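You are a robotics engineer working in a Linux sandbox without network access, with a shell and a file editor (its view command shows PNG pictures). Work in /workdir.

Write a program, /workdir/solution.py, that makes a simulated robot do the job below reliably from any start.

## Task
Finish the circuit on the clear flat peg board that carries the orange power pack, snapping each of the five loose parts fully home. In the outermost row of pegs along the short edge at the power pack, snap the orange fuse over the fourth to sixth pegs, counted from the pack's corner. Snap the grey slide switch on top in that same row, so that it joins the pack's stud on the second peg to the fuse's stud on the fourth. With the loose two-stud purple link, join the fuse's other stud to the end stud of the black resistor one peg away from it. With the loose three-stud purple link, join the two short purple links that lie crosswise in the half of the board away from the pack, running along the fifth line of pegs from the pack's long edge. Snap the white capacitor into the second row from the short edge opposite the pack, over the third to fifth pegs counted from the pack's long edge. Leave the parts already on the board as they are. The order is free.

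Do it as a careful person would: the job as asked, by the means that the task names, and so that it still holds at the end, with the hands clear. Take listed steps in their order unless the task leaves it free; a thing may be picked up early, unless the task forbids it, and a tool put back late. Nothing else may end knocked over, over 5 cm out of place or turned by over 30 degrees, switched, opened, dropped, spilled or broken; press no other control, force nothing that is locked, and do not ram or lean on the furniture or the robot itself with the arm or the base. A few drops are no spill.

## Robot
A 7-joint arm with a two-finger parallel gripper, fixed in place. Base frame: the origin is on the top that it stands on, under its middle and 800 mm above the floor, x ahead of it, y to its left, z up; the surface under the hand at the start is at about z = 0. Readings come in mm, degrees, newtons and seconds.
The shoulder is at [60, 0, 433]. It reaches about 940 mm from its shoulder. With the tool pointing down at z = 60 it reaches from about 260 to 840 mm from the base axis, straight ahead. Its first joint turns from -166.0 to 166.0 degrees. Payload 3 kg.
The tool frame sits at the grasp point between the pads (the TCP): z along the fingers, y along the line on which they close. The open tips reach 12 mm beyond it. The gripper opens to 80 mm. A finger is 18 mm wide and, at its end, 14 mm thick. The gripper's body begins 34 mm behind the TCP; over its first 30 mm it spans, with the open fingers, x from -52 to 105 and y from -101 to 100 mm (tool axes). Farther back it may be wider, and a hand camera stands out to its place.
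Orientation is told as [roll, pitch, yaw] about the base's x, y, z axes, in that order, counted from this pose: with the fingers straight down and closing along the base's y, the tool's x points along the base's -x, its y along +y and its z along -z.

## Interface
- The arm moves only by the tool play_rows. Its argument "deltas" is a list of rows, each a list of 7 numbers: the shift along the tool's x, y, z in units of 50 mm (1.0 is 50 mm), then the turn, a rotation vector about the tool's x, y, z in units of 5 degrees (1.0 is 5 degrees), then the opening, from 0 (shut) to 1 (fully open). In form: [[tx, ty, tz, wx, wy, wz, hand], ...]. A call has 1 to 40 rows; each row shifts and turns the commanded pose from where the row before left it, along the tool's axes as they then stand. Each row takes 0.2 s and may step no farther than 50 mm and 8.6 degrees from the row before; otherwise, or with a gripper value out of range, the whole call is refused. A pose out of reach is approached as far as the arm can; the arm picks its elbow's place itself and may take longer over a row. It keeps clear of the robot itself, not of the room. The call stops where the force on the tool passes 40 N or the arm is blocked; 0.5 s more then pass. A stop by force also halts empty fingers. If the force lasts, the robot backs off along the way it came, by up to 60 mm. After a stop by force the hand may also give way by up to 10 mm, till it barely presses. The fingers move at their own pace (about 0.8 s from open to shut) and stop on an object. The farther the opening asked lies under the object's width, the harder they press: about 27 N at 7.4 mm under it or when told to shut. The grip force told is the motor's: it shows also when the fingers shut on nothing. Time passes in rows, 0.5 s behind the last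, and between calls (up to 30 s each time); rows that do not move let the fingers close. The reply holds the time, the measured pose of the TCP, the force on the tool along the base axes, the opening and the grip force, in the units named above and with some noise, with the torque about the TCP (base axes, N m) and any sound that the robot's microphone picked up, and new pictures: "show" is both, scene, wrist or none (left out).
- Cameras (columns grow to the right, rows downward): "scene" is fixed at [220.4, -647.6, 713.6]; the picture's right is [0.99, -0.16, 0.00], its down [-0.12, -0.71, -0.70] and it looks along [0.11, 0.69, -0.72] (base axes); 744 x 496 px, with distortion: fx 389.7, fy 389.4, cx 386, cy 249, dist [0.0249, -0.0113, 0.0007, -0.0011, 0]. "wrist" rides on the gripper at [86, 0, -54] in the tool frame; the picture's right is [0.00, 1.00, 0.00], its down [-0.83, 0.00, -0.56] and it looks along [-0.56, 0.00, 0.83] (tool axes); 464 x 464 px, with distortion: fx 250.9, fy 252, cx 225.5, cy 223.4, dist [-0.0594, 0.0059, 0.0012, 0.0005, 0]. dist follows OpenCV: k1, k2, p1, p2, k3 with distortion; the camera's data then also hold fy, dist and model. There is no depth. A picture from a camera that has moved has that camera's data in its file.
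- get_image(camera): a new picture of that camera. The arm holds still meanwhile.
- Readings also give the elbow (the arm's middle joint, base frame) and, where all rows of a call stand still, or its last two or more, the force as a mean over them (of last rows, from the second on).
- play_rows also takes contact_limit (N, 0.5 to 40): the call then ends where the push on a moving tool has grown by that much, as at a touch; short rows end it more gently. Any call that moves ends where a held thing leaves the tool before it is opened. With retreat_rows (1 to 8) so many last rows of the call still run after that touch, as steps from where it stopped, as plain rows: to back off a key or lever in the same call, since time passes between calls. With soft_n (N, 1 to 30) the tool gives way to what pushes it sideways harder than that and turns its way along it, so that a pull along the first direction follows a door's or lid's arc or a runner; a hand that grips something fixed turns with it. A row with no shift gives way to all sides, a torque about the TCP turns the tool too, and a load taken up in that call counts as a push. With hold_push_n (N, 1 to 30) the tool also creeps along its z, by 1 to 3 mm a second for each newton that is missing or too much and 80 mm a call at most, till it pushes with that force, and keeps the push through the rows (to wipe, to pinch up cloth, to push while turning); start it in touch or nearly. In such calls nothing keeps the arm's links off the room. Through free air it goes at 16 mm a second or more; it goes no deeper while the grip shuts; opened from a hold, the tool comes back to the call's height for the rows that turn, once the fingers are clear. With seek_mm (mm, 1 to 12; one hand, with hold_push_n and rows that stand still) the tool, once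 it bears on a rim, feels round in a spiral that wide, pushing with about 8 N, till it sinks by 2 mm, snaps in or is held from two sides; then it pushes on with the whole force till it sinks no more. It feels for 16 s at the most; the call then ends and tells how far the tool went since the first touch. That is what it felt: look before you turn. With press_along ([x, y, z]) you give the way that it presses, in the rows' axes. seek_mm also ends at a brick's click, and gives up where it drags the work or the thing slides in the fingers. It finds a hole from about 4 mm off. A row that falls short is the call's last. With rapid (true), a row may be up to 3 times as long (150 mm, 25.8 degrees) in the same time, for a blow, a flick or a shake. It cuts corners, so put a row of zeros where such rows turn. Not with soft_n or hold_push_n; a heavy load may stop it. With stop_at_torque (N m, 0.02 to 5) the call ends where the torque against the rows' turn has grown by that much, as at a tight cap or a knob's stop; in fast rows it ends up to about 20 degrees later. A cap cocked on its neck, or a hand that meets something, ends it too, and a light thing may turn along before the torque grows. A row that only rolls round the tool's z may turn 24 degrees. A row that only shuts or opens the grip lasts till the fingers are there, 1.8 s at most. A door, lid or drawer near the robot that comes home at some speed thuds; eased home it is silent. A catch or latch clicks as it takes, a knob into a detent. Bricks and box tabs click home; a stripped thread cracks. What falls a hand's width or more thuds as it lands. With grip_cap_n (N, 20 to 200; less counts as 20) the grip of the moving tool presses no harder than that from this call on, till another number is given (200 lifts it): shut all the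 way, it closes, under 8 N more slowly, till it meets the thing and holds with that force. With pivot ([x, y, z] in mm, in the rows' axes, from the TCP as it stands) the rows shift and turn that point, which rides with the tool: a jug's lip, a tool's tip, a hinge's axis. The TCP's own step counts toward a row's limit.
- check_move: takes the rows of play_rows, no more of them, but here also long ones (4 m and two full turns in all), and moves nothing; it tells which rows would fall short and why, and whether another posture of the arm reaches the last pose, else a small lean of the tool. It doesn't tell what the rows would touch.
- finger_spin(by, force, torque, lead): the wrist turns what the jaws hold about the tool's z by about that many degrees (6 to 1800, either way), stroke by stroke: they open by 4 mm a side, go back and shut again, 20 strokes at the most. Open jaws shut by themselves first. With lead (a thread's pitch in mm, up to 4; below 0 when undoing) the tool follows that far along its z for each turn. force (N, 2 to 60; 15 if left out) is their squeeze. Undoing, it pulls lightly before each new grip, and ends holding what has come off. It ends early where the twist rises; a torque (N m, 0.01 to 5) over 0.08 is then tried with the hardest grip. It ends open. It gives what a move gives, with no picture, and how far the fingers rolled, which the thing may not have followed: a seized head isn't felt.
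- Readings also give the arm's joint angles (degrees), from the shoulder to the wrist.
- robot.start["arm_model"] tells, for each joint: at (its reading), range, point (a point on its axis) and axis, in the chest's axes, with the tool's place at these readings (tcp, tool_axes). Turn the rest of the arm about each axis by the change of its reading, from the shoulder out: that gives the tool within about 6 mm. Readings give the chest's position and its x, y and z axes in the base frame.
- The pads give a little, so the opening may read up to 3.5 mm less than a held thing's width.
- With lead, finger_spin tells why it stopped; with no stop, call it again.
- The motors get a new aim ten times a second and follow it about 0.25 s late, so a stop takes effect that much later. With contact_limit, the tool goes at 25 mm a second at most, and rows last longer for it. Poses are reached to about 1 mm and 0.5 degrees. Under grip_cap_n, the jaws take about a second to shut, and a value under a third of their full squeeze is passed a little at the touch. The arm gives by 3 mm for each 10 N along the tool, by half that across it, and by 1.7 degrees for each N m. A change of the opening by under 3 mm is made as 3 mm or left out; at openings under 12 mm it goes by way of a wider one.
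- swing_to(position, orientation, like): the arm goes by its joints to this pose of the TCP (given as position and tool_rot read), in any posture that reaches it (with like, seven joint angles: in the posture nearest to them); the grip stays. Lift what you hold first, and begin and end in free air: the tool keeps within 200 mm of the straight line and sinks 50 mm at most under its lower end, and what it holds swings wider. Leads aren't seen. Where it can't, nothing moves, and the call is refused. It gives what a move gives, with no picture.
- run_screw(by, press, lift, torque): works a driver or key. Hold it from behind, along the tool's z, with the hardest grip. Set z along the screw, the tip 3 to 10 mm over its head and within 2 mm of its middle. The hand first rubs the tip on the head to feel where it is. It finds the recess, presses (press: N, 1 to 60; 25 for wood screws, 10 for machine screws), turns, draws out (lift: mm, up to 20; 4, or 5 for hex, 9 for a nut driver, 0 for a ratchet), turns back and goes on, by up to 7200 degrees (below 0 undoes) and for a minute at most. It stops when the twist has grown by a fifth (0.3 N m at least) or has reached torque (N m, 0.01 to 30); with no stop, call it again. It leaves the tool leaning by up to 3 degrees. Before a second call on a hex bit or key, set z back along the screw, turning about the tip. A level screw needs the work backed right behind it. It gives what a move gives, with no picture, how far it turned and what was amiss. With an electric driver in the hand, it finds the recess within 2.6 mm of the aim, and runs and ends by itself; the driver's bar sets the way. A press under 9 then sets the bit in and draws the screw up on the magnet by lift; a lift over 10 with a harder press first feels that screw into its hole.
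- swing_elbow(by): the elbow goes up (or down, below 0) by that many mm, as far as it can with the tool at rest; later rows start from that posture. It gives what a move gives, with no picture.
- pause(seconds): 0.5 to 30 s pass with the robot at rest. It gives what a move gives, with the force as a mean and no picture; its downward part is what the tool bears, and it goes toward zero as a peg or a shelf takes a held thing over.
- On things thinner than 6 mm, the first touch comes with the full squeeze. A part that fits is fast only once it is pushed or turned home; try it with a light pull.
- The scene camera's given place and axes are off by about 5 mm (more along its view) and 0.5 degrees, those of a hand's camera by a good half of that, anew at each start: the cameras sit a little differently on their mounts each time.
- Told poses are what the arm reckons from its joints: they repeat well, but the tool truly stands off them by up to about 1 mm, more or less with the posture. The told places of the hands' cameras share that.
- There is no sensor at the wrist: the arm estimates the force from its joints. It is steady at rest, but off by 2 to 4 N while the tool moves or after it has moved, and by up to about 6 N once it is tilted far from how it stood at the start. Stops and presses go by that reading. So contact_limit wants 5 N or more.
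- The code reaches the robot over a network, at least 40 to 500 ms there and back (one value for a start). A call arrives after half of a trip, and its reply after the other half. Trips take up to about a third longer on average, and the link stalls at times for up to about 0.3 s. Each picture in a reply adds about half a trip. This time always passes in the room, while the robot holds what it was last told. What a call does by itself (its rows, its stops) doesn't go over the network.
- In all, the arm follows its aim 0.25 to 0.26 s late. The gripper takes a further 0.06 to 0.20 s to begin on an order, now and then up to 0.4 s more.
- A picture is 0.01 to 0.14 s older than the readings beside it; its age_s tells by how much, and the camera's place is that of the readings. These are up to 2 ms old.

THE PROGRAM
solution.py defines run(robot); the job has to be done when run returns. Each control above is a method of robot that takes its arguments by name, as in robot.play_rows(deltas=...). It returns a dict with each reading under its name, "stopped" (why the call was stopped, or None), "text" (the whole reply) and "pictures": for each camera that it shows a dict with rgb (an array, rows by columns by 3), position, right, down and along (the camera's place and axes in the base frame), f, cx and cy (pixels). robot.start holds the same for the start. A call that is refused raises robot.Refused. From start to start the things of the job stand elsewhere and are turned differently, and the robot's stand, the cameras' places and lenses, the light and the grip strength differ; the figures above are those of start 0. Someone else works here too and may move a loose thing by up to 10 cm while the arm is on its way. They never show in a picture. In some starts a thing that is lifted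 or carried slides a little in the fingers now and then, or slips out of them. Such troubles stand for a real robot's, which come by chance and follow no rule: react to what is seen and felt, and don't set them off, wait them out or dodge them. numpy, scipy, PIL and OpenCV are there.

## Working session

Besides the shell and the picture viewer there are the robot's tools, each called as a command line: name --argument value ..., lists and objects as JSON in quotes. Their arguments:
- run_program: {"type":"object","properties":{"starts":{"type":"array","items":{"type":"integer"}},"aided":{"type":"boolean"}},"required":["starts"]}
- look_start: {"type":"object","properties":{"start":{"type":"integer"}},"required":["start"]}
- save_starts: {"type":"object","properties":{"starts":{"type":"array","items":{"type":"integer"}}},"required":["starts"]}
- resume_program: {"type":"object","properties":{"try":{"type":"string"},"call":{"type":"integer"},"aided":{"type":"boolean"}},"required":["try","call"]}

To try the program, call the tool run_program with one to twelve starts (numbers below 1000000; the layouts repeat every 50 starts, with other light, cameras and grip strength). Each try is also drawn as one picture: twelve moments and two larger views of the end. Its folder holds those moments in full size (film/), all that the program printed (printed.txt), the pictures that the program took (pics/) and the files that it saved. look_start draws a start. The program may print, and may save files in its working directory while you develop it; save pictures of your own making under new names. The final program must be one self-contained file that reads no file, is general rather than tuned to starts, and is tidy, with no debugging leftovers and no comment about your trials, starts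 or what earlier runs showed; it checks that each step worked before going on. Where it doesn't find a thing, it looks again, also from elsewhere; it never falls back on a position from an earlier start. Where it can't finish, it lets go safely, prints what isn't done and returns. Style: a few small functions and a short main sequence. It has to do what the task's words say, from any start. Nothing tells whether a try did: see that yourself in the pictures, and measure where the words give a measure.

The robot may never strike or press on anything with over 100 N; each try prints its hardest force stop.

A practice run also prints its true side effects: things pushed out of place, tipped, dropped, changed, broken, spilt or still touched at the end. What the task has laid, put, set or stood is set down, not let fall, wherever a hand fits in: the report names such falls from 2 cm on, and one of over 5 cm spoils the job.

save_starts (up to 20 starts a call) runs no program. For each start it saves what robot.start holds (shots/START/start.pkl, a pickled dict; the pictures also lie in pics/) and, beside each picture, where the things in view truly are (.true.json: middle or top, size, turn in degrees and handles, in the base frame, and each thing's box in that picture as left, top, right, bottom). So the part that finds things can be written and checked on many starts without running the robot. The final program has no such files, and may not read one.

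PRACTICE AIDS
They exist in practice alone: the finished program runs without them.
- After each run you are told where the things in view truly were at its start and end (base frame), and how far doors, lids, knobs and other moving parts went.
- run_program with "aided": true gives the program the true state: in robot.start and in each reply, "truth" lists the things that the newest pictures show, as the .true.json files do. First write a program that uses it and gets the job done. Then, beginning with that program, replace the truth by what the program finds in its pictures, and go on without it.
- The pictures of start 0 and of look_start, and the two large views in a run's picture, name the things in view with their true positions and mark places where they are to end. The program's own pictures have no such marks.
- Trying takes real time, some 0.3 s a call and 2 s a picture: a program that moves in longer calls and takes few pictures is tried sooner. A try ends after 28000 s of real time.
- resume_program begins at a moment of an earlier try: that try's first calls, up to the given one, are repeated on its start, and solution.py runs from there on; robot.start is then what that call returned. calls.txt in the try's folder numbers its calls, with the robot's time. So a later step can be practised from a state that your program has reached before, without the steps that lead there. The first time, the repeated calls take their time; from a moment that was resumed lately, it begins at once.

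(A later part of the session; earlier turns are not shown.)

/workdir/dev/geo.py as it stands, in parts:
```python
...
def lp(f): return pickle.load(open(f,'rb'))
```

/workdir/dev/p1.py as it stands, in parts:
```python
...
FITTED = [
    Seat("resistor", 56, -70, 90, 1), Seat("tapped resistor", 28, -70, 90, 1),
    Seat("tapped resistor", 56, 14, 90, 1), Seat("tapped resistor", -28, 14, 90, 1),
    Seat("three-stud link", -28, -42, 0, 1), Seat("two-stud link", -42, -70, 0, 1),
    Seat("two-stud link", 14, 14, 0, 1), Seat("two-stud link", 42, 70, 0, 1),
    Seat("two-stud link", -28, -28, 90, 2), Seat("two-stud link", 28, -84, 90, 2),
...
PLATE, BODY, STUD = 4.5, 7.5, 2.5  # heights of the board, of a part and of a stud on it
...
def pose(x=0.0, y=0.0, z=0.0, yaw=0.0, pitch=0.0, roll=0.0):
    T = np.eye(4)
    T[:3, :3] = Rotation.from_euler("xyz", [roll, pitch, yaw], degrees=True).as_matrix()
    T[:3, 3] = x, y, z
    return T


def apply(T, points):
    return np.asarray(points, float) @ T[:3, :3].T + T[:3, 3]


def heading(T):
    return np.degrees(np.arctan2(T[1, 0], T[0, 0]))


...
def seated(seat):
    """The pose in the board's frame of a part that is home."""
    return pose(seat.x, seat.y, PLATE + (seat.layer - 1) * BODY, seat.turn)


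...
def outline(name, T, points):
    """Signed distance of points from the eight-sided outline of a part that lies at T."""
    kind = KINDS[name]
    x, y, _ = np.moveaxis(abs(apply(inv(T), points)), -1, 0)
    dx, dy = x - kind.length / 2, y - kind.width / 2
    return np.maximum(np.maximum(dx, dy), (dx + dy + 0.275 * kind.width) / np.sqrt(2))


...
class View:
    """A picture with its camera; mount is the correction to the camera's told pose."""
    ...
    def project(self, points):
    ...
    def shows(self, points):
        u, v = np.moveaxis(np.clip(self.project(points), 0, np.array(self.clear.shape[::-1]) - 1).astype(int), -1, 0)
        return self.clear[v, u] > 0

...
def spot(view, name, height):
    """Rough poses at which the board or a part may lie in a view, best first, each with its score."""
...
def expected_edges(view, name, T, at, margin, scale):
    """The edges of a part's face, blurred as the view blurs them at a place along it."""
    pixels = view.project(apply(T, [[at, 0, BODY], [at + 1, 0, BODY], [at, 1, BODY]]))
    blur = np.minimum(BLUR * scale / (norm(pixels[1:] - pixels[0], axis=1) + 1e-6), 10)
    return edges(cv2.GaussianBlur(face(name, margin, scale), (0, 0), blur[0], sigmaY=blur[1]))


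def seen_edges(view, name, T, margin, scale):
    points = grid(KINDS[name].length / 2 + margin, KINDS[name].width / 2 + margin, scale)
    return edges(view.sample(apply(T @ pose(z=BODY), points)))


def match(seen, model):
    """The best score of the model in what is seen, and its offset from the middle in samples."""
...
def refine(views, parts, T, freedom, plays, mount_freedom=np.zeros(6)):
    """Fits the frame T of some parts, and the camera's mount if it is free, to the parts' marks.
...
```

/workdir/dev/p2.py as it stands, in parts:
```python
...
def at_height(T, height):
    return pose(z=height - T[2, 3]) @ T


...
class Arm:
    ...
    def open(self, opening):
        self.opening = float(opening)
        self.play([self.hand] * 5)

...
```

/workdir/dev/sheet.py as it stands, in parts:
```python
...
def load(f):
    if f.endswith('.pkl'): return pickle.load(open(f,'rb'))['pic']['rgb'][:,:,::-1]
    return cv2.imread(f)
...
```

```bash
cd /workdir && cat dev/p3.py
```

```text
# The job

class Bench:
    """The arm, and what it knows of the board and the loose parts."""

    def __init__(self, robot):
        self.arm = Arm(robot)
        self.start = None
        self.mount = np.eye(4)
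        self.board = None
        self.dark = None
        self.slid = np.zeros(2)
        self.fitted = list(FITTED)
        self.loose = {}
        self.handled = set()
        self.load = self.held = None
        self.tries = Counter()

    def parts(self):
        return [(seat.name, seated(seat)) for seat in self.fitted]

    def open_seats(self):
        return [seat for seat in WANTED if seat not in self.fitted]

    # Looking

    def look(self):
        return View(self.arm.robot.get_image(camera="wrist")["pictures"]["wrist"], self.mount)

    def look_from(self, T, height, twist):
        self.arm.soar(perch(T, height, twist))
        return self.look()

    def look_round(self, T, height, spread=0):
        """Views from four sides, one after the other."""
        twists = (-90, 0, 90, 180) if polar(self.arm.hand)[3] < 45 else (180, 90, 0, -90)
        return (self.look_from(T @ pose(yaw=-twist) @ pose(spread), height, twist) for twist in twists)

    def track_board(self, view):
        """Updates the board's pose from a view; gives whether the view bears it out."""
        board, (agree,) = refine([view], self.parts(), self.board, (3, 3, 0, 1, 0, 0), (4, 2))
        if agree.sum() < max(3, 0.6 * len(agree)):
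            return False
        self.board = board
        return True

    def check_board(self, view):
        if not self.track_board(view):
            self.find_board([self.board])
            raise Setback("the board has moved")

    def find_board(self, places):
        for place in places:
            for view in self.look_round(place, 270):
                for _, rough in spot(view, "board", 12)[:2]:
                    board, (agree,) = refine([view], self.parts(), rough, (10, 10, 0, 5, 0, 0), (7, 3))
                    if agree.sum() >= max(12, 0.7 * len(agree)):
                        self.board = board
                        return
        raise Setback("the board isn't in sight")

    def survey(self):
        """Finds the board, calibrates the hand's camera on it, and maps what stands round it."""
        self.arm.leave_mast()
        self.start = self.arm.hand
        scene = View(self.arm.robot.get_image(camera="scene")["pictures"]["scene"], on_hand=False)
        self.find_board([T for _, T in spot(scene, "board", 12) if polar(T)[0] < 950][:3] + [self.start])
        high = list(self.look_round(self.board, 270))
        views = high + list(self.look_round(self.board, 140, spread=45))
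        self.board, agree = refine(views, self.parts(), self.board, (5, 5, 0, 2, 0, 0), (7, 3, 2), (5, 5, 5, 0.5, 0.5, 0.5))
        if any(marks.sum() < 0.5 * len(marks) - 2 for marks in agree):
            raise Setback("the views of the board disagree")
        self.mount = inv(views[0].told) @ views[0].camera
        self.dark = cKDTree(dark_places(high, self.board)[:, :2])
        names = {seat.name for seat in WANTED}
        for view in high:
            self.note_parts(view, names - set(self.loose))
        self.search(names)

    def is_loose(self, name, T):
        """Whether a part seen at T can be the loose one rather than one that is fitted."""
        if off_board(self.board, T[:3, 3]) > 0:
            return True
        return name in self.handled and not any(
            outline(other, self.board @ place, T[:3, 3]) < 0 and abs(np.sin(np.radians(heading(T) - heading(self.board @ place)))) < 0.3
            for other, place in self.parts())

    def note_parts(self, view, names):
        """Notes where the named parts lie in a view. Half a long link looks like a short one, so the links compete."""
        links = {name for name in KINDS if "link" in name}
        hits = [(score + 0.08 * (name == "three-stud link"), name, T)
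                for name in sorted(names | (links if links & names else set()))
                for score, T in recognise(view, name, lambda T: self.is_loose(name, T))]
        for score, name, T in sorted(hits, key=lambda hit: hit[0]):
            if name in names and not any(rival > score and norm(other[:2, 3] - T[:2, 3]) < 25 for rival, _, other in hits):
                self.loose[name] = T

    def search(self, names, first=()):
        """Looks round from above all that is known, then round the board, till the named parts are found."""
        ring = [self.board @ pose(yaw=turn) @ pose(280) for turn in range(0, 360, 45)]
        ring = [T for T in sorted(ring, key=lambda T: polar(T)[0]) if self.dark.query(T[:2, 3])[0] > 130]
        visited = []
        while names - set(self.loose):
            places = [T for T in (*first, *self.loose.values(), self.start, *ring, self.board)
                      if all(norm(T[:2, 3] - other[:2, 3]) > 90 for other in visited)]
            if not places:
                return
            visited.append(places[0])
            for view in self.look_round(places[0], 240):
                self.note_parts(view, names - set(self.loose))
                if not names - set(self.loose):
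                    return

    def locate(self, name):
        """The rough pose of a loose part, freshly seen from above."""
        last = [self.loose.pop(name)] if name in self.loose else []
        if last:
            self.note_parts(self.look_from(last[0], 150, 90), {name})
        self.search({name}, last)
        if name not in self.loose:
            raise Setback(f"the {name} isn't in sight")
        return self.loose[name]

    def track_part(self, view, name, T, freedom, plays):
        view.mask(name, T, True)
        T, (agree,) = refine([view], [(name, pose())], T, freedom, plays)
        if agree.sum() < len(marks(name)) - (2 if KINDS[name].ink else 1):
            raise Setback(f"the {name} isn't where it was expected")
        return T

    # Planning

    def has_room(self, hand, spare=0):
        """Whether a hand pose is in range and clear of what stands round the work."""
        return (REACH[0] + spare < norm(apply(hand, WRIST)[:2] - SHOULDER) < REACH[1] - spare
                and TWIST[0] + spare / 4 < polar(hand)[3] < TWIST[1] - spare / 4
                and self.dark.query(apply(hand, PALM)[:, :2])[0].min() > 8 + spare)

    def tops(self, points, name=None):
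        """How high the board and the parts, but for the named loose one, stand at points."""
        parts = [(other, self.board @ place) for other, place in self.parts()]
        parts += [(other, T) for other, T in self.loose.items() if other != name]
        local = apply(inv(self.board), points)[:, :2]
        return np.max([(outline(other, T, points) < 3) * (T[2, 3] + BODY + STUD) for other, T in parts]
                      + [(abs(local - block[:2]) < block[2:4]).all(1) * block[4] for block in BLOCKS], 0)

    def clash(self, points, name=None):
        """How deep points lie in the board or the parts."""
        return max(0, (self.tops(points, name) - points[:, 2]).max())

    def trouble(self, name, T, grip):
        """How much speaks against a grip on a part that lies at T; 0 if nothing does."""
        hand = T @ gripping(grip)
        distance = norm(apply(hand, WRIST)[:2] - SHOULDER)
        return (abs(distance - np.clip(distance, *REACH)) + 100 * (not TWIST[0] < polar(hand)[3] < TWIST[1])
                + 10 * (not self.has_room(hand))
                + 3 * self.clash(np.vstack([fingers(hand, opening_for(name, grip)), apply(hand, PALM)]), name))

    def side(self, seat, board, spare=0):
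        """The way round in which the hand can serve a seat, or None. At 180 the camera is away from the pack."""
        for side in (180, 0):
            if all(self.has_room(board @ seated(seat) @ pose(at, yaw=side), spare) for at in {seat.grip, 0}):
                return side

    def sweep(self, shift):
        """The board's poses along a shift."""
        return [pose(*shift * part) @ self.board for part in np.linspace(0, 1, 12)]

    def in_the_way(self, shift):
        return [name for name, T in self.loose.items()
                if min(off_board(board, spine(name, T)).min() for board in self.sweep(shift)[1:]) < 25]

    def board_can_slide(self, shift):
        rim = grid(*BOARD, 0.08).reshape(-1, 3)
        gaps = [self.dark.query(apply(board, rim)[:, :2])[0].min() for board in self.sweep(shift)]
        return min(gaps) > min(gaps[0] - 3, 14) and self.handle(shift) is not None

    def handle(self, shift):
        """The hand pose on a bare place, nearest the board's middle, by which the board can be slid; or None."""
        for place in HANDLES[is_bare(HANDLES, 15)]:
            for hand in pressings(apply(self.board, place), shift):
                if (self.has_room(hand) and self.has_room(pose(*shift) @ hand) and not self.clash(apply(hand, PALM))
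                        and is_bare(fingers(inv(self.board) @ hand, 0), 6).all()):
                    return hand

    def plan_slide(self, groups):
        """A short shift of the board, past few loose parts, that brings one of the groups of seats into reach."""
        for seats in groups:
            shifts = (shift for shift in SHIFTS if all(self.side(seat, pose(*shift) @ self.board, 16) is not None for seat in seats))
            for shift in sorted(islice(shifts, 300), key=lambda shift: norm(shift) + 80 * len(self.in_the_way(shift))):
                if self.board_can_slide(shift):
                    return shift
        raise Setback("the board can't be brought into reach")

    def free_place(self, boards):
        """The nearest place where the held part has bare table all round, clear of some poses of the board too."""
        now = self.arm.hand @ self.held
        margin = grid(KINDS[self.load].length / 2 + 35, 45, 0.1).reshape(-1, 3)
        for shift in SHIFTS:
            T = pose(*now[:2, 3] + shift, yaw=heading(now))
            hands = [T @ gripping(Grip(0, side)) for side in (0, 180)]
            if (any(self.has_room(hand, 30) and not self.clash(apply(hand, PALM)) for hand in hands)
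                    and self.has_room(T @ inv(self.held)) and not self.clash(apply(T @ inv(self.held), PALM))
                    and not self.clash(apply(T, margin), self.load)
                    and all(off_board(board, apply(T, margin)).min() > 0 for board in boards)):
                return T
        raise Setback(f"there is no room for the {self.load}")

    # Sliding

    def slide_board(self, shift):
        hand = self.handle(shift)
        if hand is None:
            raise Setback("the board has no place to slide it by")
        self.arm.approach(pose(z=60) @ hand, 80)
        self.check_board(self.look())
        before = self.board
        try:
            self.arm.drag(hand, shift)
        finally:
            self.find_board([self.arm.hand, before])
            self.slid += self.board[:2, 3] - before[:2, 3]

    def next_seat(self):
        """The least tried seat that can be served now; if none can, the board is slid till one can."""
        seats = sorted(self.open_seats(), key=lambda seat: self.tries[seat])
        ready = [seat for seat in seats if seat.after not in [other.name for other in seats] and self.tries[seat] < TRIES]
        if all(self.side(seat, self.board) is None for seat in ready):
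            shift = self.plan_slide([seats] * bool(ready) + [[seat] for seat in ready])
            for name in self.in_the_way(shift):
                self.move_aside(name, self.locate(name), self.sweep(shift))
            self.slide_board(shift)
        for seat in ready:
            if self.side(seat, self.board) is not None:
                return seat
        raise Setback("the board didn't slide far enough")

    def return_board(self):
        """Slides the board back to where it stood."""
        if norm(self.slid) > 15:
            self.slide_board(-self.slid)
        if norm(self.slid) > 15:
            raise Setback("the board isn't back in its place")

    # Handling

    def pick(self, name, T, grip):
        """Grips a loose part, looking twice on the way down."""
        arm, hold = self.arm, gripping(grip)
        arm.approach(T @ hold @ pose(z=45), opening_for(name, grip))
        for height, plays in ((12, (5, 2)), (6, (2,))):
            T = at_height(self.track_part(self.look(), name, T, (5, 5, 0.5, 5, 0, 0), plays), T[2, 3])
            arm.move(T @ hold @ pose(z=height), 1.0)
        if not arm.touch(T @ hold):
            arm.move(T @ hold, 0.6)
        short = (arm.hand - T @ hold)[2, 3]
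        if short > 2.5:
            raise Setback(f"the fingers met something beside the {name}")
        arm.open(0)
        self.handled.add(name)
        if abs(arm.reply["gripper_width"] + 1 - KINDS[name].width) > 3:
            arm.open(opening_for(name, grip))
            raise Setback(f"the {name} isn't in the fingers")
        self.load, self.held = name, inv(pose(z=short) @ gripping(grip._replace(skew=0)))

    def release(self):
        self.loose[self.load] = self.arm.hand @ self.held
        self.arm.open(KINDS[self.load].width + 4)
        self.load = None
        self.arm.move(pose(z=25) @ self.arm.hand)

    def carry(self, goal):
        """Takes the held part to above a pose, as low as the pack and its lead allow."""
        hand = at_height(goal, CARRY) @ inv(self.held)
        width = KINDS[self.load].width
        load = apply(self.held, grid(KINDS[self.load].length / 2 + 10, width / 2 + 20, 0.1).reshape(-1, 3))
        way = route(at_height(self.arm.hand, hand[2, 3]), hand, 10)
        self.arm.travel(hand, hand[2, 3] + max(self.clash(apply(T, np.vstack([load, PALM])), self.load) for T in way))

    def place(self, seat):
        """Sets the held part on its seat, guided by the marks on the part and on the board."""
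        arm, name = self.arm, seat.name
        self.carry(self.board @ seated(seat))
        for height in (7, 4):
            view = self.look()
            view.mask(name, arm.hand @ self.held, False)
            if not self.track_board(view) and height == 7:
                self.find_board([self.board])
                raise Setback("the board has moved")
            self.held = inv(arm.hand) @ self.track_part(view, name, arm.hand @ self.held, (2, 1, 0.5, 1, 1, 0), (4, 2))
            goal = self.board @ seated(seat) @ inv(self.held)
            arm.move(pose(z=height) @ goal, 0.6)
        arm.touch(pose(z=-2) @ goal)
        self.release()

    def miss(self, seat):
        """How far the points of the part at a seat lie beside their places."""
        view = self.look()
        self.track_board(view)
        home = self.board @ seated(seat)
        T = self.track_part(view, seat.name, home @ pose(z=1), (2, 2, 0.5, 2, 1, 0), (3, 2))
        return (spine(seat.name, T) - spine(seat.name, home))[:, :2]

    def snap(self, seat, side, latched):
        """Presses a seated part at its middle till so many parts are latched. The fingers stand astride a slider."""
        arm = self.arm
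        for _ in range(5):
            miss = self.miss(seat)
            if norm(miss, axis=1).max() > 2.5:
                raise Setback(f"the {seat.name} lies beside its seat")
            if arm.latched >= latched:
                return
            top = self.board @ seated(seat) @ pose(z=BODY + TIP, yaw=side)
            arm.open(13 if seat.name == "switch" else 0)
            arm.move(pose(z=20) @ top)
            arm.move(pose(z=8) @ top, 0.7)
            arm.press(pose(z=-3) @ top, -0.35 * miss.mean(0) / max(norm(miss.mean(0)), 0.8))
            if arm.latched >= latched:
                return
            arm.open(KINDS[seat.name].width + 8)
        raise Setback(f"the {seat.name} didn't snap home")

    def lay_aside(self, boards=()):
        """Sets the held part down on the bare table."""
        T = self.free_place(boards)
        self.carry(T)
        self.arm.move(pose(z=12) @ T @ inv(self.held))
        self.arm.touch(pose(z=-6) @ T @ inv(self.held))
        self.release()

    def move_aside(self, name, T, boards=()):
        self.pick(name, T, min(grips(name), key=lambda grip: self.trouble(name, T, grip)))
        self.lay_aside(boards)

    def fetch(self, name, grip):
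        """Picks a loose part up, after moving it if it can't be gripped that way where it lies."""
        for _ in range(3):
            found = self.locate(name)
            for T in sorted((found, found @ pose(yaw=180)), key=lambda T: abs(polar(T @ gripping(grip))[3] - 45)):
                if not self.trouble(name, T, grip) and T[2, 3] < 1:
                    return self.pick(name, T, grip)
            self.move_aside(name, found)
        raise Setback(f"the {name} can't be brought into reach")

    def fit_next(self):
        seat = self.next_seat()
        self.tries[seat] += 1
        side = self.side(seat, self.board)
        self.fetch(seat.name, Grip(seat.grip, side))
        latched = self.arm.latched
        self.place(seat)
        self.snap(seat, side, latched + 1)
        self.fitted.append(seat)
        del self.loose[seat.name]

    def free_hand(self):
        """Lays aside a part that is still held, or notes where it slipped out; then lifts the hand."""
        if self.load and self.arm.reply["gripper_width"] > 4:
            self.lay_aside()
        elif self.load:
            self.loose[self.load], self.load = self.arm.hand, None
        self.arm.rise()

    def persist(self, step, times):
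        """Tries a step till it works, each time with a free hand; gives whether it has."""
        for _ in range(times):
            try:
                self.free_hand()
                step()
                return True
            except (Setback, self.arm.robot.Refused) as setback:
                print("Setback:", setback)
        return False


def run(robot):
    bench = Bench(robot)
    if bench.persist(bench.survey, 3):
        while bench.open_seats() and bench.persist(bench.fit_next, 12):
            pass
        bench.persist(bench.return_board, 3)
    bench.persist(bench.arm.rise, 3)
    print("Not fitted:", [seat.name for seat in bench.open_seats()])
```

```bash
cd /workdir && cat dev/dbg.py && cat dev/L.py && cat dev/load.py && cat dev/x1.py && cat tmp/t11.py && ls runs | tail -20
```

```text
# ---- development log (never in the final program)
import pickle, sys, traceback
np.set_printoptions(suppress=True, linewidth=170, precision=2)
_log = []
def L(*a): _log.append(" ".join(str(x) for x in a))
def P(T): return np.array([*T[:3, 3], *Rotation.from_matrix(T[:3, :3]).as_euler("xyz", degrees=True)[::-1]]).round(2)
def _who():
    f = sys._getframe(2); out = []
    while f and f.f_code.co_name != "run" and len(out) < 4:
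        if f.f_code.co_name not in ("play", "<genexpr>", "<listcomp>", "w"): out.append(f.f_code.co_name)
        f = f.f_back
    return "/".join(out[::-1])
_KEYS = ('t','position','tool_rot','force','moment','gripper_width','grip_force','joint angles','elbow','chest position','chest axes')
class Spy:
    def __init__(s, r): s.r = r; s.start = r.start; s.Refused = r.Refused; s.n = 0; s.last = r.start
    def __getattr__(s, k):
        def call(**kw):
            s.n += 1
            o = getattr(s.r, k)(**kw)
            if k == "get_image":
                pickle.dump({"pic": o["pictures"][kw["camera"]], "truth": o.get("truth"), "read": {x: s.last[x] for x in _KEYS}}, open(f"v{s.n:03d}.pkl", "wb"))
                L(f"#{s.n} {_who()} PIC", kw["camera"])
                for x in o.get("truth") or []:
                    if x["name"] in ("circuit board", "slide switch module", "fuse module", "capacitor module", "upper medium link") and TRUTH: L("      T", x["name"], x.get("centre"), x.get("yaw"), x.get("tilt"))
            elif "position" in o:
                s.last = o
                extra = [l[:160] for l in o["text"].split("\n") if l.split(":")[0] not in _KEYS and not l.startswith(("joints allow", "truth", "stopped"))]
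                L(f"#{s.n} {_who()} t{o['t']}", o["position"], o["tool_rot"], "F", o["force"], "w", o["gripper_width"], o["grip_force"], (o["stopped"] or "")[:100], *extra)
            else:
                L(f"#{s.n} {_who()}", k, o["text"][:400])
            return o
        return call
TRUTH = False
_refine = refine
def refine(views, parts, T, freedom, plays, mount_freedom=np.zeros(6)):
    out, agree = _refine(views, parts, T, freedom, plays, mount_freedom)
    L("   refine", parts[0][0] if len(parts) == 1 else "board", P(out), "d", P(inv(T) @ out), [f"{a.sum()}/{len(a)}" for a in agree], P(inv(views[0].told) @ views[0].camera) if np.any(mount_freedom) else "")
    return out, agree
_recognise = recognise
def recognise(view, name, *a):
    out = _recognise(view, name, *a)
    if out: L("   seen", name, [(round(float(s), 2), P(T)[:4].round().tolist()) for s, T in out])
    return out
def _init(self, *a):
    Exception.__init__(self, *a); L("!! SETBACK", *a); print("#", _spy.n, end=" ")
Setback.__init__ = _init
_run = run
def run(robot):
    global _spy
    _spy = Spy(robot)
    try: _run(_spy)
    except Exception: L(traceback.format_exc()); print(traceback.format_exc()[-600:])
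    finally: open("log.txt", "w").write("\n".join(_log) + "\n")
import sys,re
# usage: L.py run [from to | stops]
lines=open(f'/workdir/runs/{sys.argv[1]}/log.txt').read().split('\n')
def short(l):
    l=re.sub(r'stopped in row (\d+): the force on the tool changed.*?(heard|$)',r'TOUCH\1 \2',l)
    l=re.sub(r'(hardest press|stops so far|mean force|; the commanded pose).*','',l) if 'heard' not in l else re.sub(r'(hardest press|stops so far).*','',l)
    return re.sub(r' +',' ',l.replace('persist/','').replace('fit_next/','').replace(',',''))[:210]
if len(sys.argv)==4:
    on=False
    for l in lines:
        m=re.match(r'#(\d+)',l)
        if m: on=int(sys.argv[2])<=int(m[1])<=int(sys.argv[3])
        if on and 'PIC' not in l: print(short(l))
else:
    for l in lines:
        s=short(l)
        if 'stopped' in s or 'SETBACK' in s or 'out of reach' in s or 'pop' in s or 'thud' in s or 'Error' in s: print(s)
import sys, os
sys.path.insert(0, '/workdir/dev')
exec("".join(open(f'/workdir/dev/p{i}.py').read() for i in (1, 2, 3)))
import geo, pickle
np.set_printoptions(suppress=True, linewidth=170, precision=2)
def P(T): return np.array([*T[:3, 3], *Rotation.from_matrix(T[:3, :3]).as_euler("xyz", degrees=True)[::-1]]).round(2)
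def true_board(s):
    b = [x for x in geo.things(s) if x['name'] == 'circuit board'][0]
    return pose(*b['centre'][:2], 0, b['yaw'])

def run(robot):
    import json
    b = Bench(robot); b.survey(); arm = b.arm
    rng = np.random.default_rng(int(abs(robot.start["position"][0]) * 10))
    notes = []
    for seat in [WANTED[i] for i in rng.permutation(5)]:
        try:
            b.free_hand()
            b.fetch(seat.name, Grip(seat.grip, 180))
            for _ in range(99):
                goal = b.board @ pose(rng.uniform(-70, 80), rng.uniform(-120, 120), 0, rng.uniform(0, 360))
                if b.has_room(goal @ inv(b.held), 10) and not b.clash(apply(goal @ pose(z=36) @ inv(b.held), PALM)) and all(norm((T - goal)[:2, 3]) > 70 for T in b.loose.values()): break
            b.carry(goal)
            a = rng.uniform(0, 360); v = np.array([np.cos(a), np.sin(a)]) * rng.choice([0, 25])
            arm.move(pose(*-v * 2.5) @ arm.hand)
            rows = arm.rows([pose(*v * k) @ arm.hand for k in range(1, 5)])
            for r in rows: r[6] = 0.5
            arm.reply = robot.play_rows(deltas=rows); arm.opening = 80.0; b.load = None
            b.loose[seat.name] = goal @ pose(z=10)
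            files = []
            for h, sp in ((240, 0), (150, 45)):
                for v in b.look_round(goal, h, sp): files.append(_spy.n)
            notes.append(dict(name=seat.name, files=files, board=b.board, mount=b.mount, goal=goal))
        except Setback as e: print(e)
    pickle.dump(notes, open("notes.pkl", "wb"))
exec(open('/workdir/dev/load.py').read())
data=pickle.load(open('tmp/drops.pkl','rb'))
rows=[]
for n in data:
    t=n['truth']; c=np.array(t['centre']); out=[]
    for k in n['files']:
        v=View(geo.lp(f"{n['dir']}/v{k:03d}.pkl")['pic'],n['mount'])
        hits=[h for h in spot(v,n['name'],14) if norm(h[1][:2,3]-c[:2])<16]
        if hits:
            sh,T=shape_fit(v,n['name'],at_height(hits[0][1],c[2]-5)); out.append(f"{hits[0][0]*100:.0f}/{sh*100:.0f}")
        else: out.append('  -  ')
    print(n['dir'][14:],n['name'][:5],f"z{c[2]:.0f} t{t['tilt']}",*out)
    if 'link' in n['name']:
        ims=[]
        for k in n['files'][4:]:
            v=View(geo.lp(f"{n['dir']}/v{k:03d}.pkl")['pic'],n['mount']); u,w=np.clip(v.project(c).astype(int),55,409)
            ims.append(cv2.resize(v.rgb[w-55:w+55,u-55:u+55,::-1],(190,190),interpolation=cv2.INTER_CUBIC))
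        rows.append(np.hstack(ims))
if len(rows)%2: rows.append(0*rows[0])
cv2.imwrite('tmp/a.png',np.vstack([np.hstack(rows[i:i+2]) for i in range(0,len(rows),2)]))
021_start8
022_start55
023_start5
023_start8
024_start5
025_start5
025_start8
026_start0
026_start14
026_start5
026_start7
027_start5
028_start5
029_start5
030_start13
030_start16
030_start60
030_start63
030_start66
030_start9
```

```bash
cd /workdir && cat > tmp/t12.py <<'EOF'
exec(open('/workdir/dev/load.py').read())
import time
data=pickle.load(open('tmp/drops.pkl','rb'))
print(data[0]['truth'], data[0].keys())
FP=[(s.name,seated(s)) for s in FITTED]
def is_fitted(board,T):
    return any(outline(o, board@p, T[:3,3])<0 and abs(np.sin(np.radians(heading(T)-heading(board@p))))<0.3 for o,p in FP)
for n in data:
    t=n['truth']; c=np.array(t['centre']); name=n['name']
    views=[View(geo.lp(f"{n['dir']}/v{k:03d}.pkl")['pic'],n['mount']) for k in n['files']]
    t0=time.time()
    hits=[(s,T,i) for i,v in enumerate(views[:4]) for s,T in spot(v,name,14)[:12] if not is_fitted(n['board'],T)]
    votes=[(sum(s2 for s2,T2,_ in hits if norm(T2[:2,3]-T[:2,3])<18 and abs(np.sin(np.radians(heading(T)-heading(T2))))<0.4)+0.1*s,T) for s,T,_ in hits]
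    out=[]
    for s,T in sorted(votes,key=lambda h:-h[0]):
        if all(norm(T[:2,3]-o[:2,3])>18 for _,o in out): out.append((s,T))
    print(n['dir'][14:],name[:5],f"z{c[2]:.0f} t{t['tilt']}",*[f"{s:.2f}{'*' if norm(T[:2,3]-c[:2])<16 else ''}" for s,T in out[:6]],f"{time.time()-t0:.1f}s")
EOF
python3 tmp/t12.py
```

```text
{'name': 'capacitor module', 'centre': [406.0, 621.0, 10.0], 'size': [78.0, 22.0, 11.0], 'yaw': -7.0, 'tilt': 0, 'foot_top_z': [4.0, 16.0]} dict_keys(['name', 'files', 'board', 'mount', 'goal', 'dir', 'truth'])
13 capac z10 t0 2.92* 1.25 0.91 0.91 0.86 0.81 3.9s
13 two-s z14 t25 1.84* 1.03 2.0s
13 fuse z14 t16 3.14* 1.41 1.10 1.02 0.98 0.28 1.8s
13 switc z12 t9 1.45* 1.32 1.09 1.07 1.06 1.05 1.8s
13 three z21 t7 1.35 1.03 1.9s
16 fuse z9 t4 3.37* 0.99 0.73 0.59 0.59 0.32 1.1s
16 three z10 t36 2.83* 1.12 0.95 0.32 0.30 2.0s
16 switc z14 t11 1.68 1.41* 1.23 0.83 0.79 0.72 1.3s
16 capac z19 t14 1.81* 1.41 1.30 1.13 1.01 1.00 2.3s
16 two-s z12 t31 2.24* 2.15 2.08 1.65 0.55 0.45 2.0s
60 two-s z6 t10 2.39* 0.46 1.1s
60 capac z19 t17 2.18* 1.08 1.01 0.99 0.63 0.62 2.4s
63 two-s z9 t174 1.80* 1.17 0.67 2.0s
63 capac z12 t5 2.53* 1.64 1.45 1.06 0.84 0.78 3.9s
66 two-s z12 t86 1.78 1.72* 0.59 0.58 0.45 0.43 1.3s
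66 fuse z12 t12 2.16* 1.33 0.87 0.62 0.29 2.0s
66 capac z10 t11 1.71* 1.57 1.17 1.16 1.11 1.08 2.2s
66 three z8 t17 3.30* 0.36 2.0s
9 switc z12 t4 1.34 1.30 0.93 0.92 0.88* 0.85 2.1s
9 two-s z18 t39 1.71* 0.47 0.46 2.0s
```

```bash
cd /workdir && cat > tmp/t13.py <<'EOF'
exec(open('/workdir/dev/load.py').read())
import time,sys
data=pickle.load(open('tmp/drops.pkl','rb'))
FP=[(s.name,seated(s)) for s in FITTED]
def is_fitted(board,T):
    return any(outline(o, board@p, T[:3,3])<0 and abs(np.sin(np.radians(heading(T)-heading(board@p))))<0.3 for o,p in FP)
def likeness(views,name,T):
    return np.mean([match(seen_edges(v,name,T,6,2),expected_edges(v,name,T,0,3,2))[0] for v in views])
def settle(views,name,T):
    """greedy"""
    def fit(T):
        ms=[match(seen_edges(v,name,T,13,2),expected_edges(v,name,T,0,3,2)) for v in views]
        return np.mean([m[0] for m in ms]),ms
    best,ms=fit(T)
    for step in (14,14,7,7,3.5):
        for axis,k in (('yaw',0.5),('pitch',1),('roll',1.3),('z',0.5)):
            for sign in (-1,1):
                T2=T@pose(z=BODY)@pose(**{axis:sign*step*k})@pose(z=-BODY)
                s,m2=fit(T2)
                if s>best: best,ms,T=s,m2,T2; break
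        px=np.array([v.project(apply(T,[*m[1]/2,BODY])) for v,m in zip(views,ms)]); w=np.array([m[0] for m in ms])[:,None]**2*5
        d=least_squares(lambda d: np.append(w*(np.array([v.project(apply(T,[0,0,BODY])+d) for v in views])-px),d/10),np.zeros(3),loss='soft_l1').x
        T=pose(*d)@T; best,ms=fit(T)
    return T
sel=eval(sys.argv[1])
for n in data:
    t=n['truth']; c=np.array(t['centre']); name=n['name']
    views=[View(geo.lp(f"{n['dir']}/v{k:03d}.pkl")['pic'],n['mount']) for k in n['files']]
    hits=[(s,T,i) for i,v in enumerate(views[:4]) for s,T in spot(v,name,14)[:12]]
    votes=[(sum(s2 for s2,T2,_ in hits if norm(T2[:2,3]-T[:2,3])<18 and abs(np.sin(np.radians(heading(T)-heading(T2))))<0.4)+0.1*s,T) for s,T,_ in hits]
    out=[]
    for s,T in sorted(votes,key=lambda h:-h[0]):
        if all(norm(T[:2,3]-o[:2,3])>18 for _,o in out): out.append((s,T))
    good=[o for o in out if norm(o[1][:2,3]-c[:2])<16][:1]; bad=[o for o in out if norm(o[1][:2,3]-c[:2])>=16 and not is_fitted(n['board'],o[1])][:2]
    line=f"{n['dir'][14:]} {name[:5]} z{c[2]:.0f} t{t['tilt']}"
    for s,T in good+bad:
        t0=time.time()
        V=[v for v in views[sel] if v.shows(T[:3,3])]
        if not V: continue
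        T=at_height(T,8)
        if sys.argv[2]=='g': T=settle(V,name,T); T,ag=refine(V,[(name,pose())],T,(3,3,3,3,6,8),(3,2))
        else: T,ag=refine(V,[(name,pose())],T,(10,10,10,10,20,20),(9,6,4,2))
        e=apply(T,[0,0,5.3])-c
        line+=f" | {'*' if any(s==g[0] for g in good) else ' '}L{likeness(V,name,T):.2f} a{np.concatenate(ag).mean():.2f} e{norm(e):.1f} t{np.degrees(np.arccos(T[2,2])):.0f} {time.time()-t0:.0f}s"
    print(line,flush=True)
EOF
(OMP_NUM_THREADS=1 python3 tmp/t13.py 'slice(0,8)' r > tmp/o1.txt &  OMP_NUM_THREADS=1 python3 tmp/t13.py 'slice(0,8)' g > tmp/o2.txt; wait); cat tmp/o1.txt; echo; cat tmp/o2.txt
```

```text
13 capac z10 t0 | *L0.66 a0.97 e0.8 t1 1s |  L0.04 a0.12 e221.9 t12 1s |  L0.19 a0.12 e208.9 t3 0s
13 two-s z14 t25 | *L0.58 a1.00 e0.9 t19 1s |  L0.58 a1.00 e234.1 t2 0s
13 fuse z14 t16 | *L0.67 a1.00 e0.8 t8 1s |  L0.14 a0.28 e84.9 t21 2s |  L0.15 a0.41 e104.9 t5 2s
13 switc z12 t9 | *L0.64 a0.81 e0.6 t7 1s |  L0.01 a0.00 e125.1 t1 1s |  L0.05 a0.12 e205.7 t12 1s
13 three z21 t7 | *L0.69 a1.00 e0.5 t8 1s |  L0.38 a0.65 e141.7 t18 1s |  L0.32 a0.50 e114.8 t19 1s
16 fuse z9 t4 | *L0.71 a1.00 e0.6 t2 1s |  L0.11 a0.50 e234.9 t4 1s |  L0.11 a0.25 e208.8 t6 1s
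16 three z10 t36 | *L0.52 a0.85 e1.5 t1 1s |  L0.47 a0.55 e240.5 t2 0s |  L0.51 a0.67 e267.6 t2 0s
16 switc z14 t11 | *L0.66 a0.91 e1.0 t9 1s |  L0.00 a0.10 e233.4 t5 1s |  L0.14 a0.07 e110.2 t3 1s
16 capac z19 t14 | *L0.54 a1.00 e0.2 t14 1s |  L0.09 a0.20 e278.4 t0 1s |  L0.16 a0.00 e185.2 t0 1s
16 two-s z12 t31 | *L0.57 a0.96 e0.7 t8 1s |  L0.30 a0.29 e114.4 t1 1s |  L0.32 a0.30 e121.8 t4 1s
60 two-s z6 t10 | *L0.77 a1.00 e0.6 t3 1s |  L0.29 a1.00 e353.8 t5 0s
60 capac z19 t17 | *L0.64 a0.88 e1.4 t16 1s |  L0.09 a0.25 e262.1 t5 0s |  L0.00 a0.38 e250.6 t3 1s
63 two-s z9 t174 | *L0.61 a0.65 e2.4 t4 1s |  L0.74 a1.00 e196.9 t3 0s |  L0.57 a1.00 e222.4 t2 0s
63 capac z12 t5 | *L0.63 a0.97 e0.5 t3 1s |  L0.00 a0.14 e321.1 t2 1s |  L0.00 a0.21 e276.2 t3 1s
66 two-s z12 t86 | *L0.13 a0.08 e4.1 t2 2s |  L0.26 a0.33 e165.1 t3 1s |  L0.54 a1.00 e416.3 t0 0s
66 fuse z12 t12 | *L0.71 a1.00 e0.3 t10 1s |  L0.17 a0.44 e49.9 t16 4s |  L0.24 a0.47 e50.4 t14 2s
66 capac z10 t11 | *L0.64 a1.00 e1.0 t4 1s |  L0.02 a0.12 e207.8 t2 1s |  L0.02 a0.12 e187.3 t10 1s
66 three z8 t17 | *L0.66 a1.00 e1.3 t1 1s |  L0.03 a0.05 e194.1 t1 1s
9 switc z12 t4 | *L0.47 a0.56 e3.9 t12 2s |  L0.00 a0.13 e176.8 t9 1s |  L0.01 a0.06 e122.2 t2 2s
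9 two-s z18 t39 | *L0.62 a0.92 e0.9 t39 1s |  L0.53 a1.00 e281.6 t4 0s |  L0.62 a1.00 e275.1 t4 0s

13 capac z10 t0 | *L0.66 a0.97 e0.8 t0 2s |  L0.08 a0.00 e214.4 t19 1s |  L0.24 a0.12 e214.8 t0 1s
13 two-s z14 t25 | *L0.68 a1.00 e0.5 t29 1s |  L0.59 a1.00 e234.2 t0 0s
13 fuse z14 t16 | *L0.69 a1.00 e0.4 t15 2s |  L0.08 a0.16 e82.8 t16 2s |  L0.16 a0.41 e106.0 t9 3s
13 switc z12 t9 | *L0.64 a0.81 e0.6 t7 2s |  L0.01 a0.00 e126.7 t36 2s |  L0.03 a0.00 e202.4 t28 1s
13 three z21 t7 | *L0.69 a1.00 e0.5 t8 2s |  L0.45 a0.68 e141.7 t25 2s |  L0.38 a0.58 e114.8 t26 2s
16 fuse z9 t4 | *L0.72 a1.00 e0.6 t5 2s |  L0.17 a0.43 e244.5 t11 1s |  L0.09 a0.10 e212.0 t3 2s
16 three z10 t36 | *L0.72 a1.00 e0.6 t36 2s |  L0.49 a0.55 e241.5 t5 1s |  L0.52 a0.67 e268.7 t5 0s
16 switc z14 t11 | *L0.66 a0.91 e0.7 t13 2s |  L0.23 a0.00 e240.1 t14 1s |  L0.20 a0.22 e109.2 t24 2s
16 capac z19 t14 | *L0.55 a1.00 e0.3 t15 2s |  L0.17 a0.10 e284.2 t18 1s |  L0.21 a0.00 e181.2 t19 1s
16 two-s z12 t31 | *L0.64 a1.00 e1.1 t33 1s |  L0.42 a0.81 e112.8 t45 1s |  L0.57 a1.00 e121.0 t41 1s
60 two-s z6 t10 | *L0.78 a1.00 e0.4 t9 1s |  L0.56 a1.00 e362.9 t1 0s
60 capac z19 t17 | *L0.64 a0.88 e1.4 t16 2s |  L0.09 a0.00 e276.2 t31 1s |  L0.31 a0.00 e246.9 t32 1s
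63 two-s z9 t174 | *L0.61 a0.70 e2.4 t7 1s |  L0.74 a1.00 e197.0 t0 0s |  L0.40 a0.75 e207.8 t3 0s
63 capac z12 t5 | *L0.64 a0.97 e0.4 t6 2s |  L0.13 a0.17 e332.5 t37 1s |  L0.23 a0.07 e266.3 t9 1s
66 two-s z12 t86 | *L0.13 a0.17 e7.6 t20 2s |  L0.29 a0.36 e155.6 t20 1s |  L0.54 a1.00 e425.1 t0 0s
66 fuse z12 t12 | *L0.73 a1.00 e0.5 t14 2s |  L0.28 a0.34 e54.2 t23 3s |  L0.27 a0.50 e50.4 t5 2s
66 capac z10 t11 | *L0.66 a1.00 e0.7 t10 2s |  L0.12 a0.07 e194.0 t18 1s |  L0.11 a0.00 e186.3 t18 2s
66 three z8 t17 | *L0.68 a1.00 e0.9 t14 2s |  L0.10 a0.11 e188.2 t17 1s
9 switc z12 t4 | *L0.58 a1.00 e0.7 t4 2s |  L0.19 a0.19 e196.7 t16 1s |  L0.01 a0.00 e129.7 t32 2s
9 two-s z18 t39 | *L0.64 a0.92 e1.0 t39 1s |  L0.53 a1.00 e284.3 t5 0s |  L0.63 a1.00 e276.5 t1 1s
```

```bash
cd /workdir && (OMP_NUM_THREADS=1 python3 tmp/t13.py 'slice(0,4)' r > tmp/o1.txt &  OMP_NUM_THREADS=1 python3 tmp/t13.py 'slice(4,8)' r > tmp/o2.txt; wait); cut -c1-90 tmp/o1.txt; echo; cut -c1-90 tmp/o2.txt
```

```text
13 capac z10 t0 | *L0.66 a0.94 e0.6 t1 1s |  L0.04 a0.17 e221.5 t8 0s |  L0.19 a0.12 e208.
13 two-s z14 t25 | *L0.64 a1.00 e0.8 t18 0s |  L0.58 a1.00 e234.1 t2 0s
13 fuse z14 t16 | *L0.70 a1.00 e0.8 t8 1s |  L0.23 a0.38 e85.1 t20 1s |  L0.16 a0.50 e105.
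13 switc z12 t9 | *L0.66 a0.88 e0.6 t7 1s |  L0.02 a0.00 e125.1 t1 1s |  L0.09 a0.18 e205.
13 three z21 t7 | *L0.69 a1.00 e0.6 t7 0s |  L0.40 a0.67 e141.6 t18 1s |  L0.38 a0.60 e114
16 fuse z9 t4 | *L0.72 a1.00 e0.8 t2 1s |  L0.17 a0.58 e234.9 t4 1s |  L0.13 a0.50 e207.5 
16 three z10 t36 | *L0.57 a1.00 e1.4 t1 1s |  L0.55 a0.60 e240.5 t2 0s |  L0.51 a0.67 e267
16 switc z14 t11 | *L0.66 a0.94 e1.2 t9 1s |  L0.00 a0.12 e233.3 t5 0s |  L0.11 a0.07 e109
16 capac z19 t14 | *L0.53 a1.00 e0.4 t14 1s |  L0.13 a0.25 e278.4 t0 0s |  L0.22 a0.00 e18
16 two-s z12 t31 | *L0.60 a1.00 e0.8 t7 0s |  L0.31 a0.33 e114.2 t1 1s |  L0.30 a0.27 e121
60 two-s z6 t10 | *L0.79 a1.00 e0.5 t3 0s |  L0.59 a1.00 e353.8 t5 0s
60 capac z19 t17 | *L0.64 a0.94 e1.1 t16 1s |  L0.05 a0.00 e257.4 t0 0s |  L0.00 a0.38 e25
63 two-s z9 t174 | *L0.66 a0.67 e2.5 t5 0s |  L0.74 a1.00 e196.9 t3 0s |  L0.57 a1.00 e222
63 capac z12 t5 | *L0.65 a1.00 e0.6 t3 1s |  L0.00 a0.14 e321.1 t2 1s |  L0.08 a0.18 e274.
66 two-s z12 t86 | *L0.08 a0.17 e11.6 t3 1s |  L0.33 a0.44 e164.8 t3 0s |  L0.54 a1.00 e41
66 fuse z12 t12 | *L0.72 a1.00 e0.5 t10 1s |  L0.29 a0.62 e56.3 t2 1s |  L0.24 a0.62 e50.4
66 capac z10 t11 | *L0.66 a1.00 e1.2 t3 1s |  L0.12 a0.25 e205.7 t4 1s |  L0.04 a0.17 e187
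66 three z8 t17 | *L0.70 a1.00 e1.3 t1 0s |  L0.02 a0.08 e194.0 t2 1s
9 switc z12 t4 | *L0.17 a0.38 e8.2 t5 1s |  L0.00 a0.18 e179.5 t8 1s |  L0.02 a0.00 e118.6
9 two-s z18 t39 | *L0.64 a1.00 e1.1 t39 0s |  L0.66 a1.00 e275.9 t3 0s |  L0.32 a1.00 e268

13 capac z10 t0 | *L0.65 a1.00 e0.9 t1 1s |  L0.00 a0.00 e222.3 t4 0s
13 two-s z14 t25 | *L0.53 a1.00 e1.0 t19 0s
13 fuse z14 t16 | *L0.65 a1.00 e0.9 t8 1s |  L0.19 a0.31 e80.3 t4 1s |  L0.14 a0.31 e105.9
13 switc z12 t9 | *L0.62 a0.75 e0.6 t8 1s |  L0.01 a0.00 e125.1 t0 1s |  L0.07 a0.17 e195.
13 three z21 t7 | *L0.68 a1.00 e0.4 t8 0s |  L0.34 a0.46 e142.1 t18 0s |  L0.26 a0.39 e114
16 fuse z9 t4 | *L0.71 a1.00 e0.5 t2 1s |  L0.02 a0.25 e233.2 t0 0s |  L0.05 a0.25 e208.8 
16 three z10 t36 | *L0.46 a0.70 e1.6 t0 1s |  L0.00 anan e233.8 t0 0s
16 switc z14 t11 | *L0.65 a0.94 e0.8 t9 1s |  L0.00 a0.33 e232.9 t3 0s |  L0.13 a0.08 e110
16 capac z19 t14 | *L0.55 a1.00 e0.3 t14 1s |  L0.00 a0.00 e278.8 t0 0s |  L0.00 a0.00 e18
16 two-s z12 t31 | *L0.54 a0.92 e0.6 t8 1s |  L0.30 a0.22 e114.6 t2 0s |  L0.32 a0.33 e121
60 two-s z6 t10 | *L0.74 a1.00 e0.7 t3 0s |  L0.00 anan e352.8 t0 0s
60 capac z19 t17 | *L0.63 a0.81 e1.5 t16 1s |  L0.00 a0.00 e258.0 t1 0s
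63 two-s z9 t174 | *L0.57 a0.73 e2.4 t4 0s
63 capac z12 t5 | *L0.62 a0.94 e0.5 t4 1s |  L0.00 a0.50 e279.2 t2 0s
66 two-s z12 t86 | *L0.17 a0.17 e4.1 t2 1s |  L0.11 a0.17 e169.6 t4 0s
66 fuse z12 t12 | *L0.71 a1.00 e0.4 t10 1s |  L0.20 a0.38 e49.8 t16 1s |  L0.26 a0.44 e50.
66 capac z10 t11 | *L0.61 a0.94 e0.9 t3 1s |  L0.00 a0.20 e206.9 t4 0s |  L0.00 a0.00 e190
66 three z8 t17 | *L0.63 a1.00 e1.4 t1 1s |  L0.15 a0.20 e191.6 t0 0s
9 switc z12 t4 | *L0.31 a0.38 e4.1 t10 1s |  L0.00 a0.25 e172.2 t5 0s |  L0.01 a0.06 e116.
9 two-s z18 t39 | *L0.59 a0.83 e0.8 t39 0s |  L0.38 a1.00 e274.1 t1 0s |  L0.60 a1.00 e267/workdir/tmp/t13.py:44: RuntimeWarning: Mean of empty slice.
  line+=f" | {'*' if any(s==g[0] for g in good) else ' '}L{likeness(V,name,T):.2f} a{np.concatenate(ag).mean():.2f} e{norm(e):.1f} t{np.degrees(np.arccos(T[2,2])):.0f} {time.time()-t0:.0f}s"
numpy/_core/_methods.py:144: RuntimeWarning: invalid value encountered in scalar divide
  ret = ret.dtype.type(ret / rcount)
```

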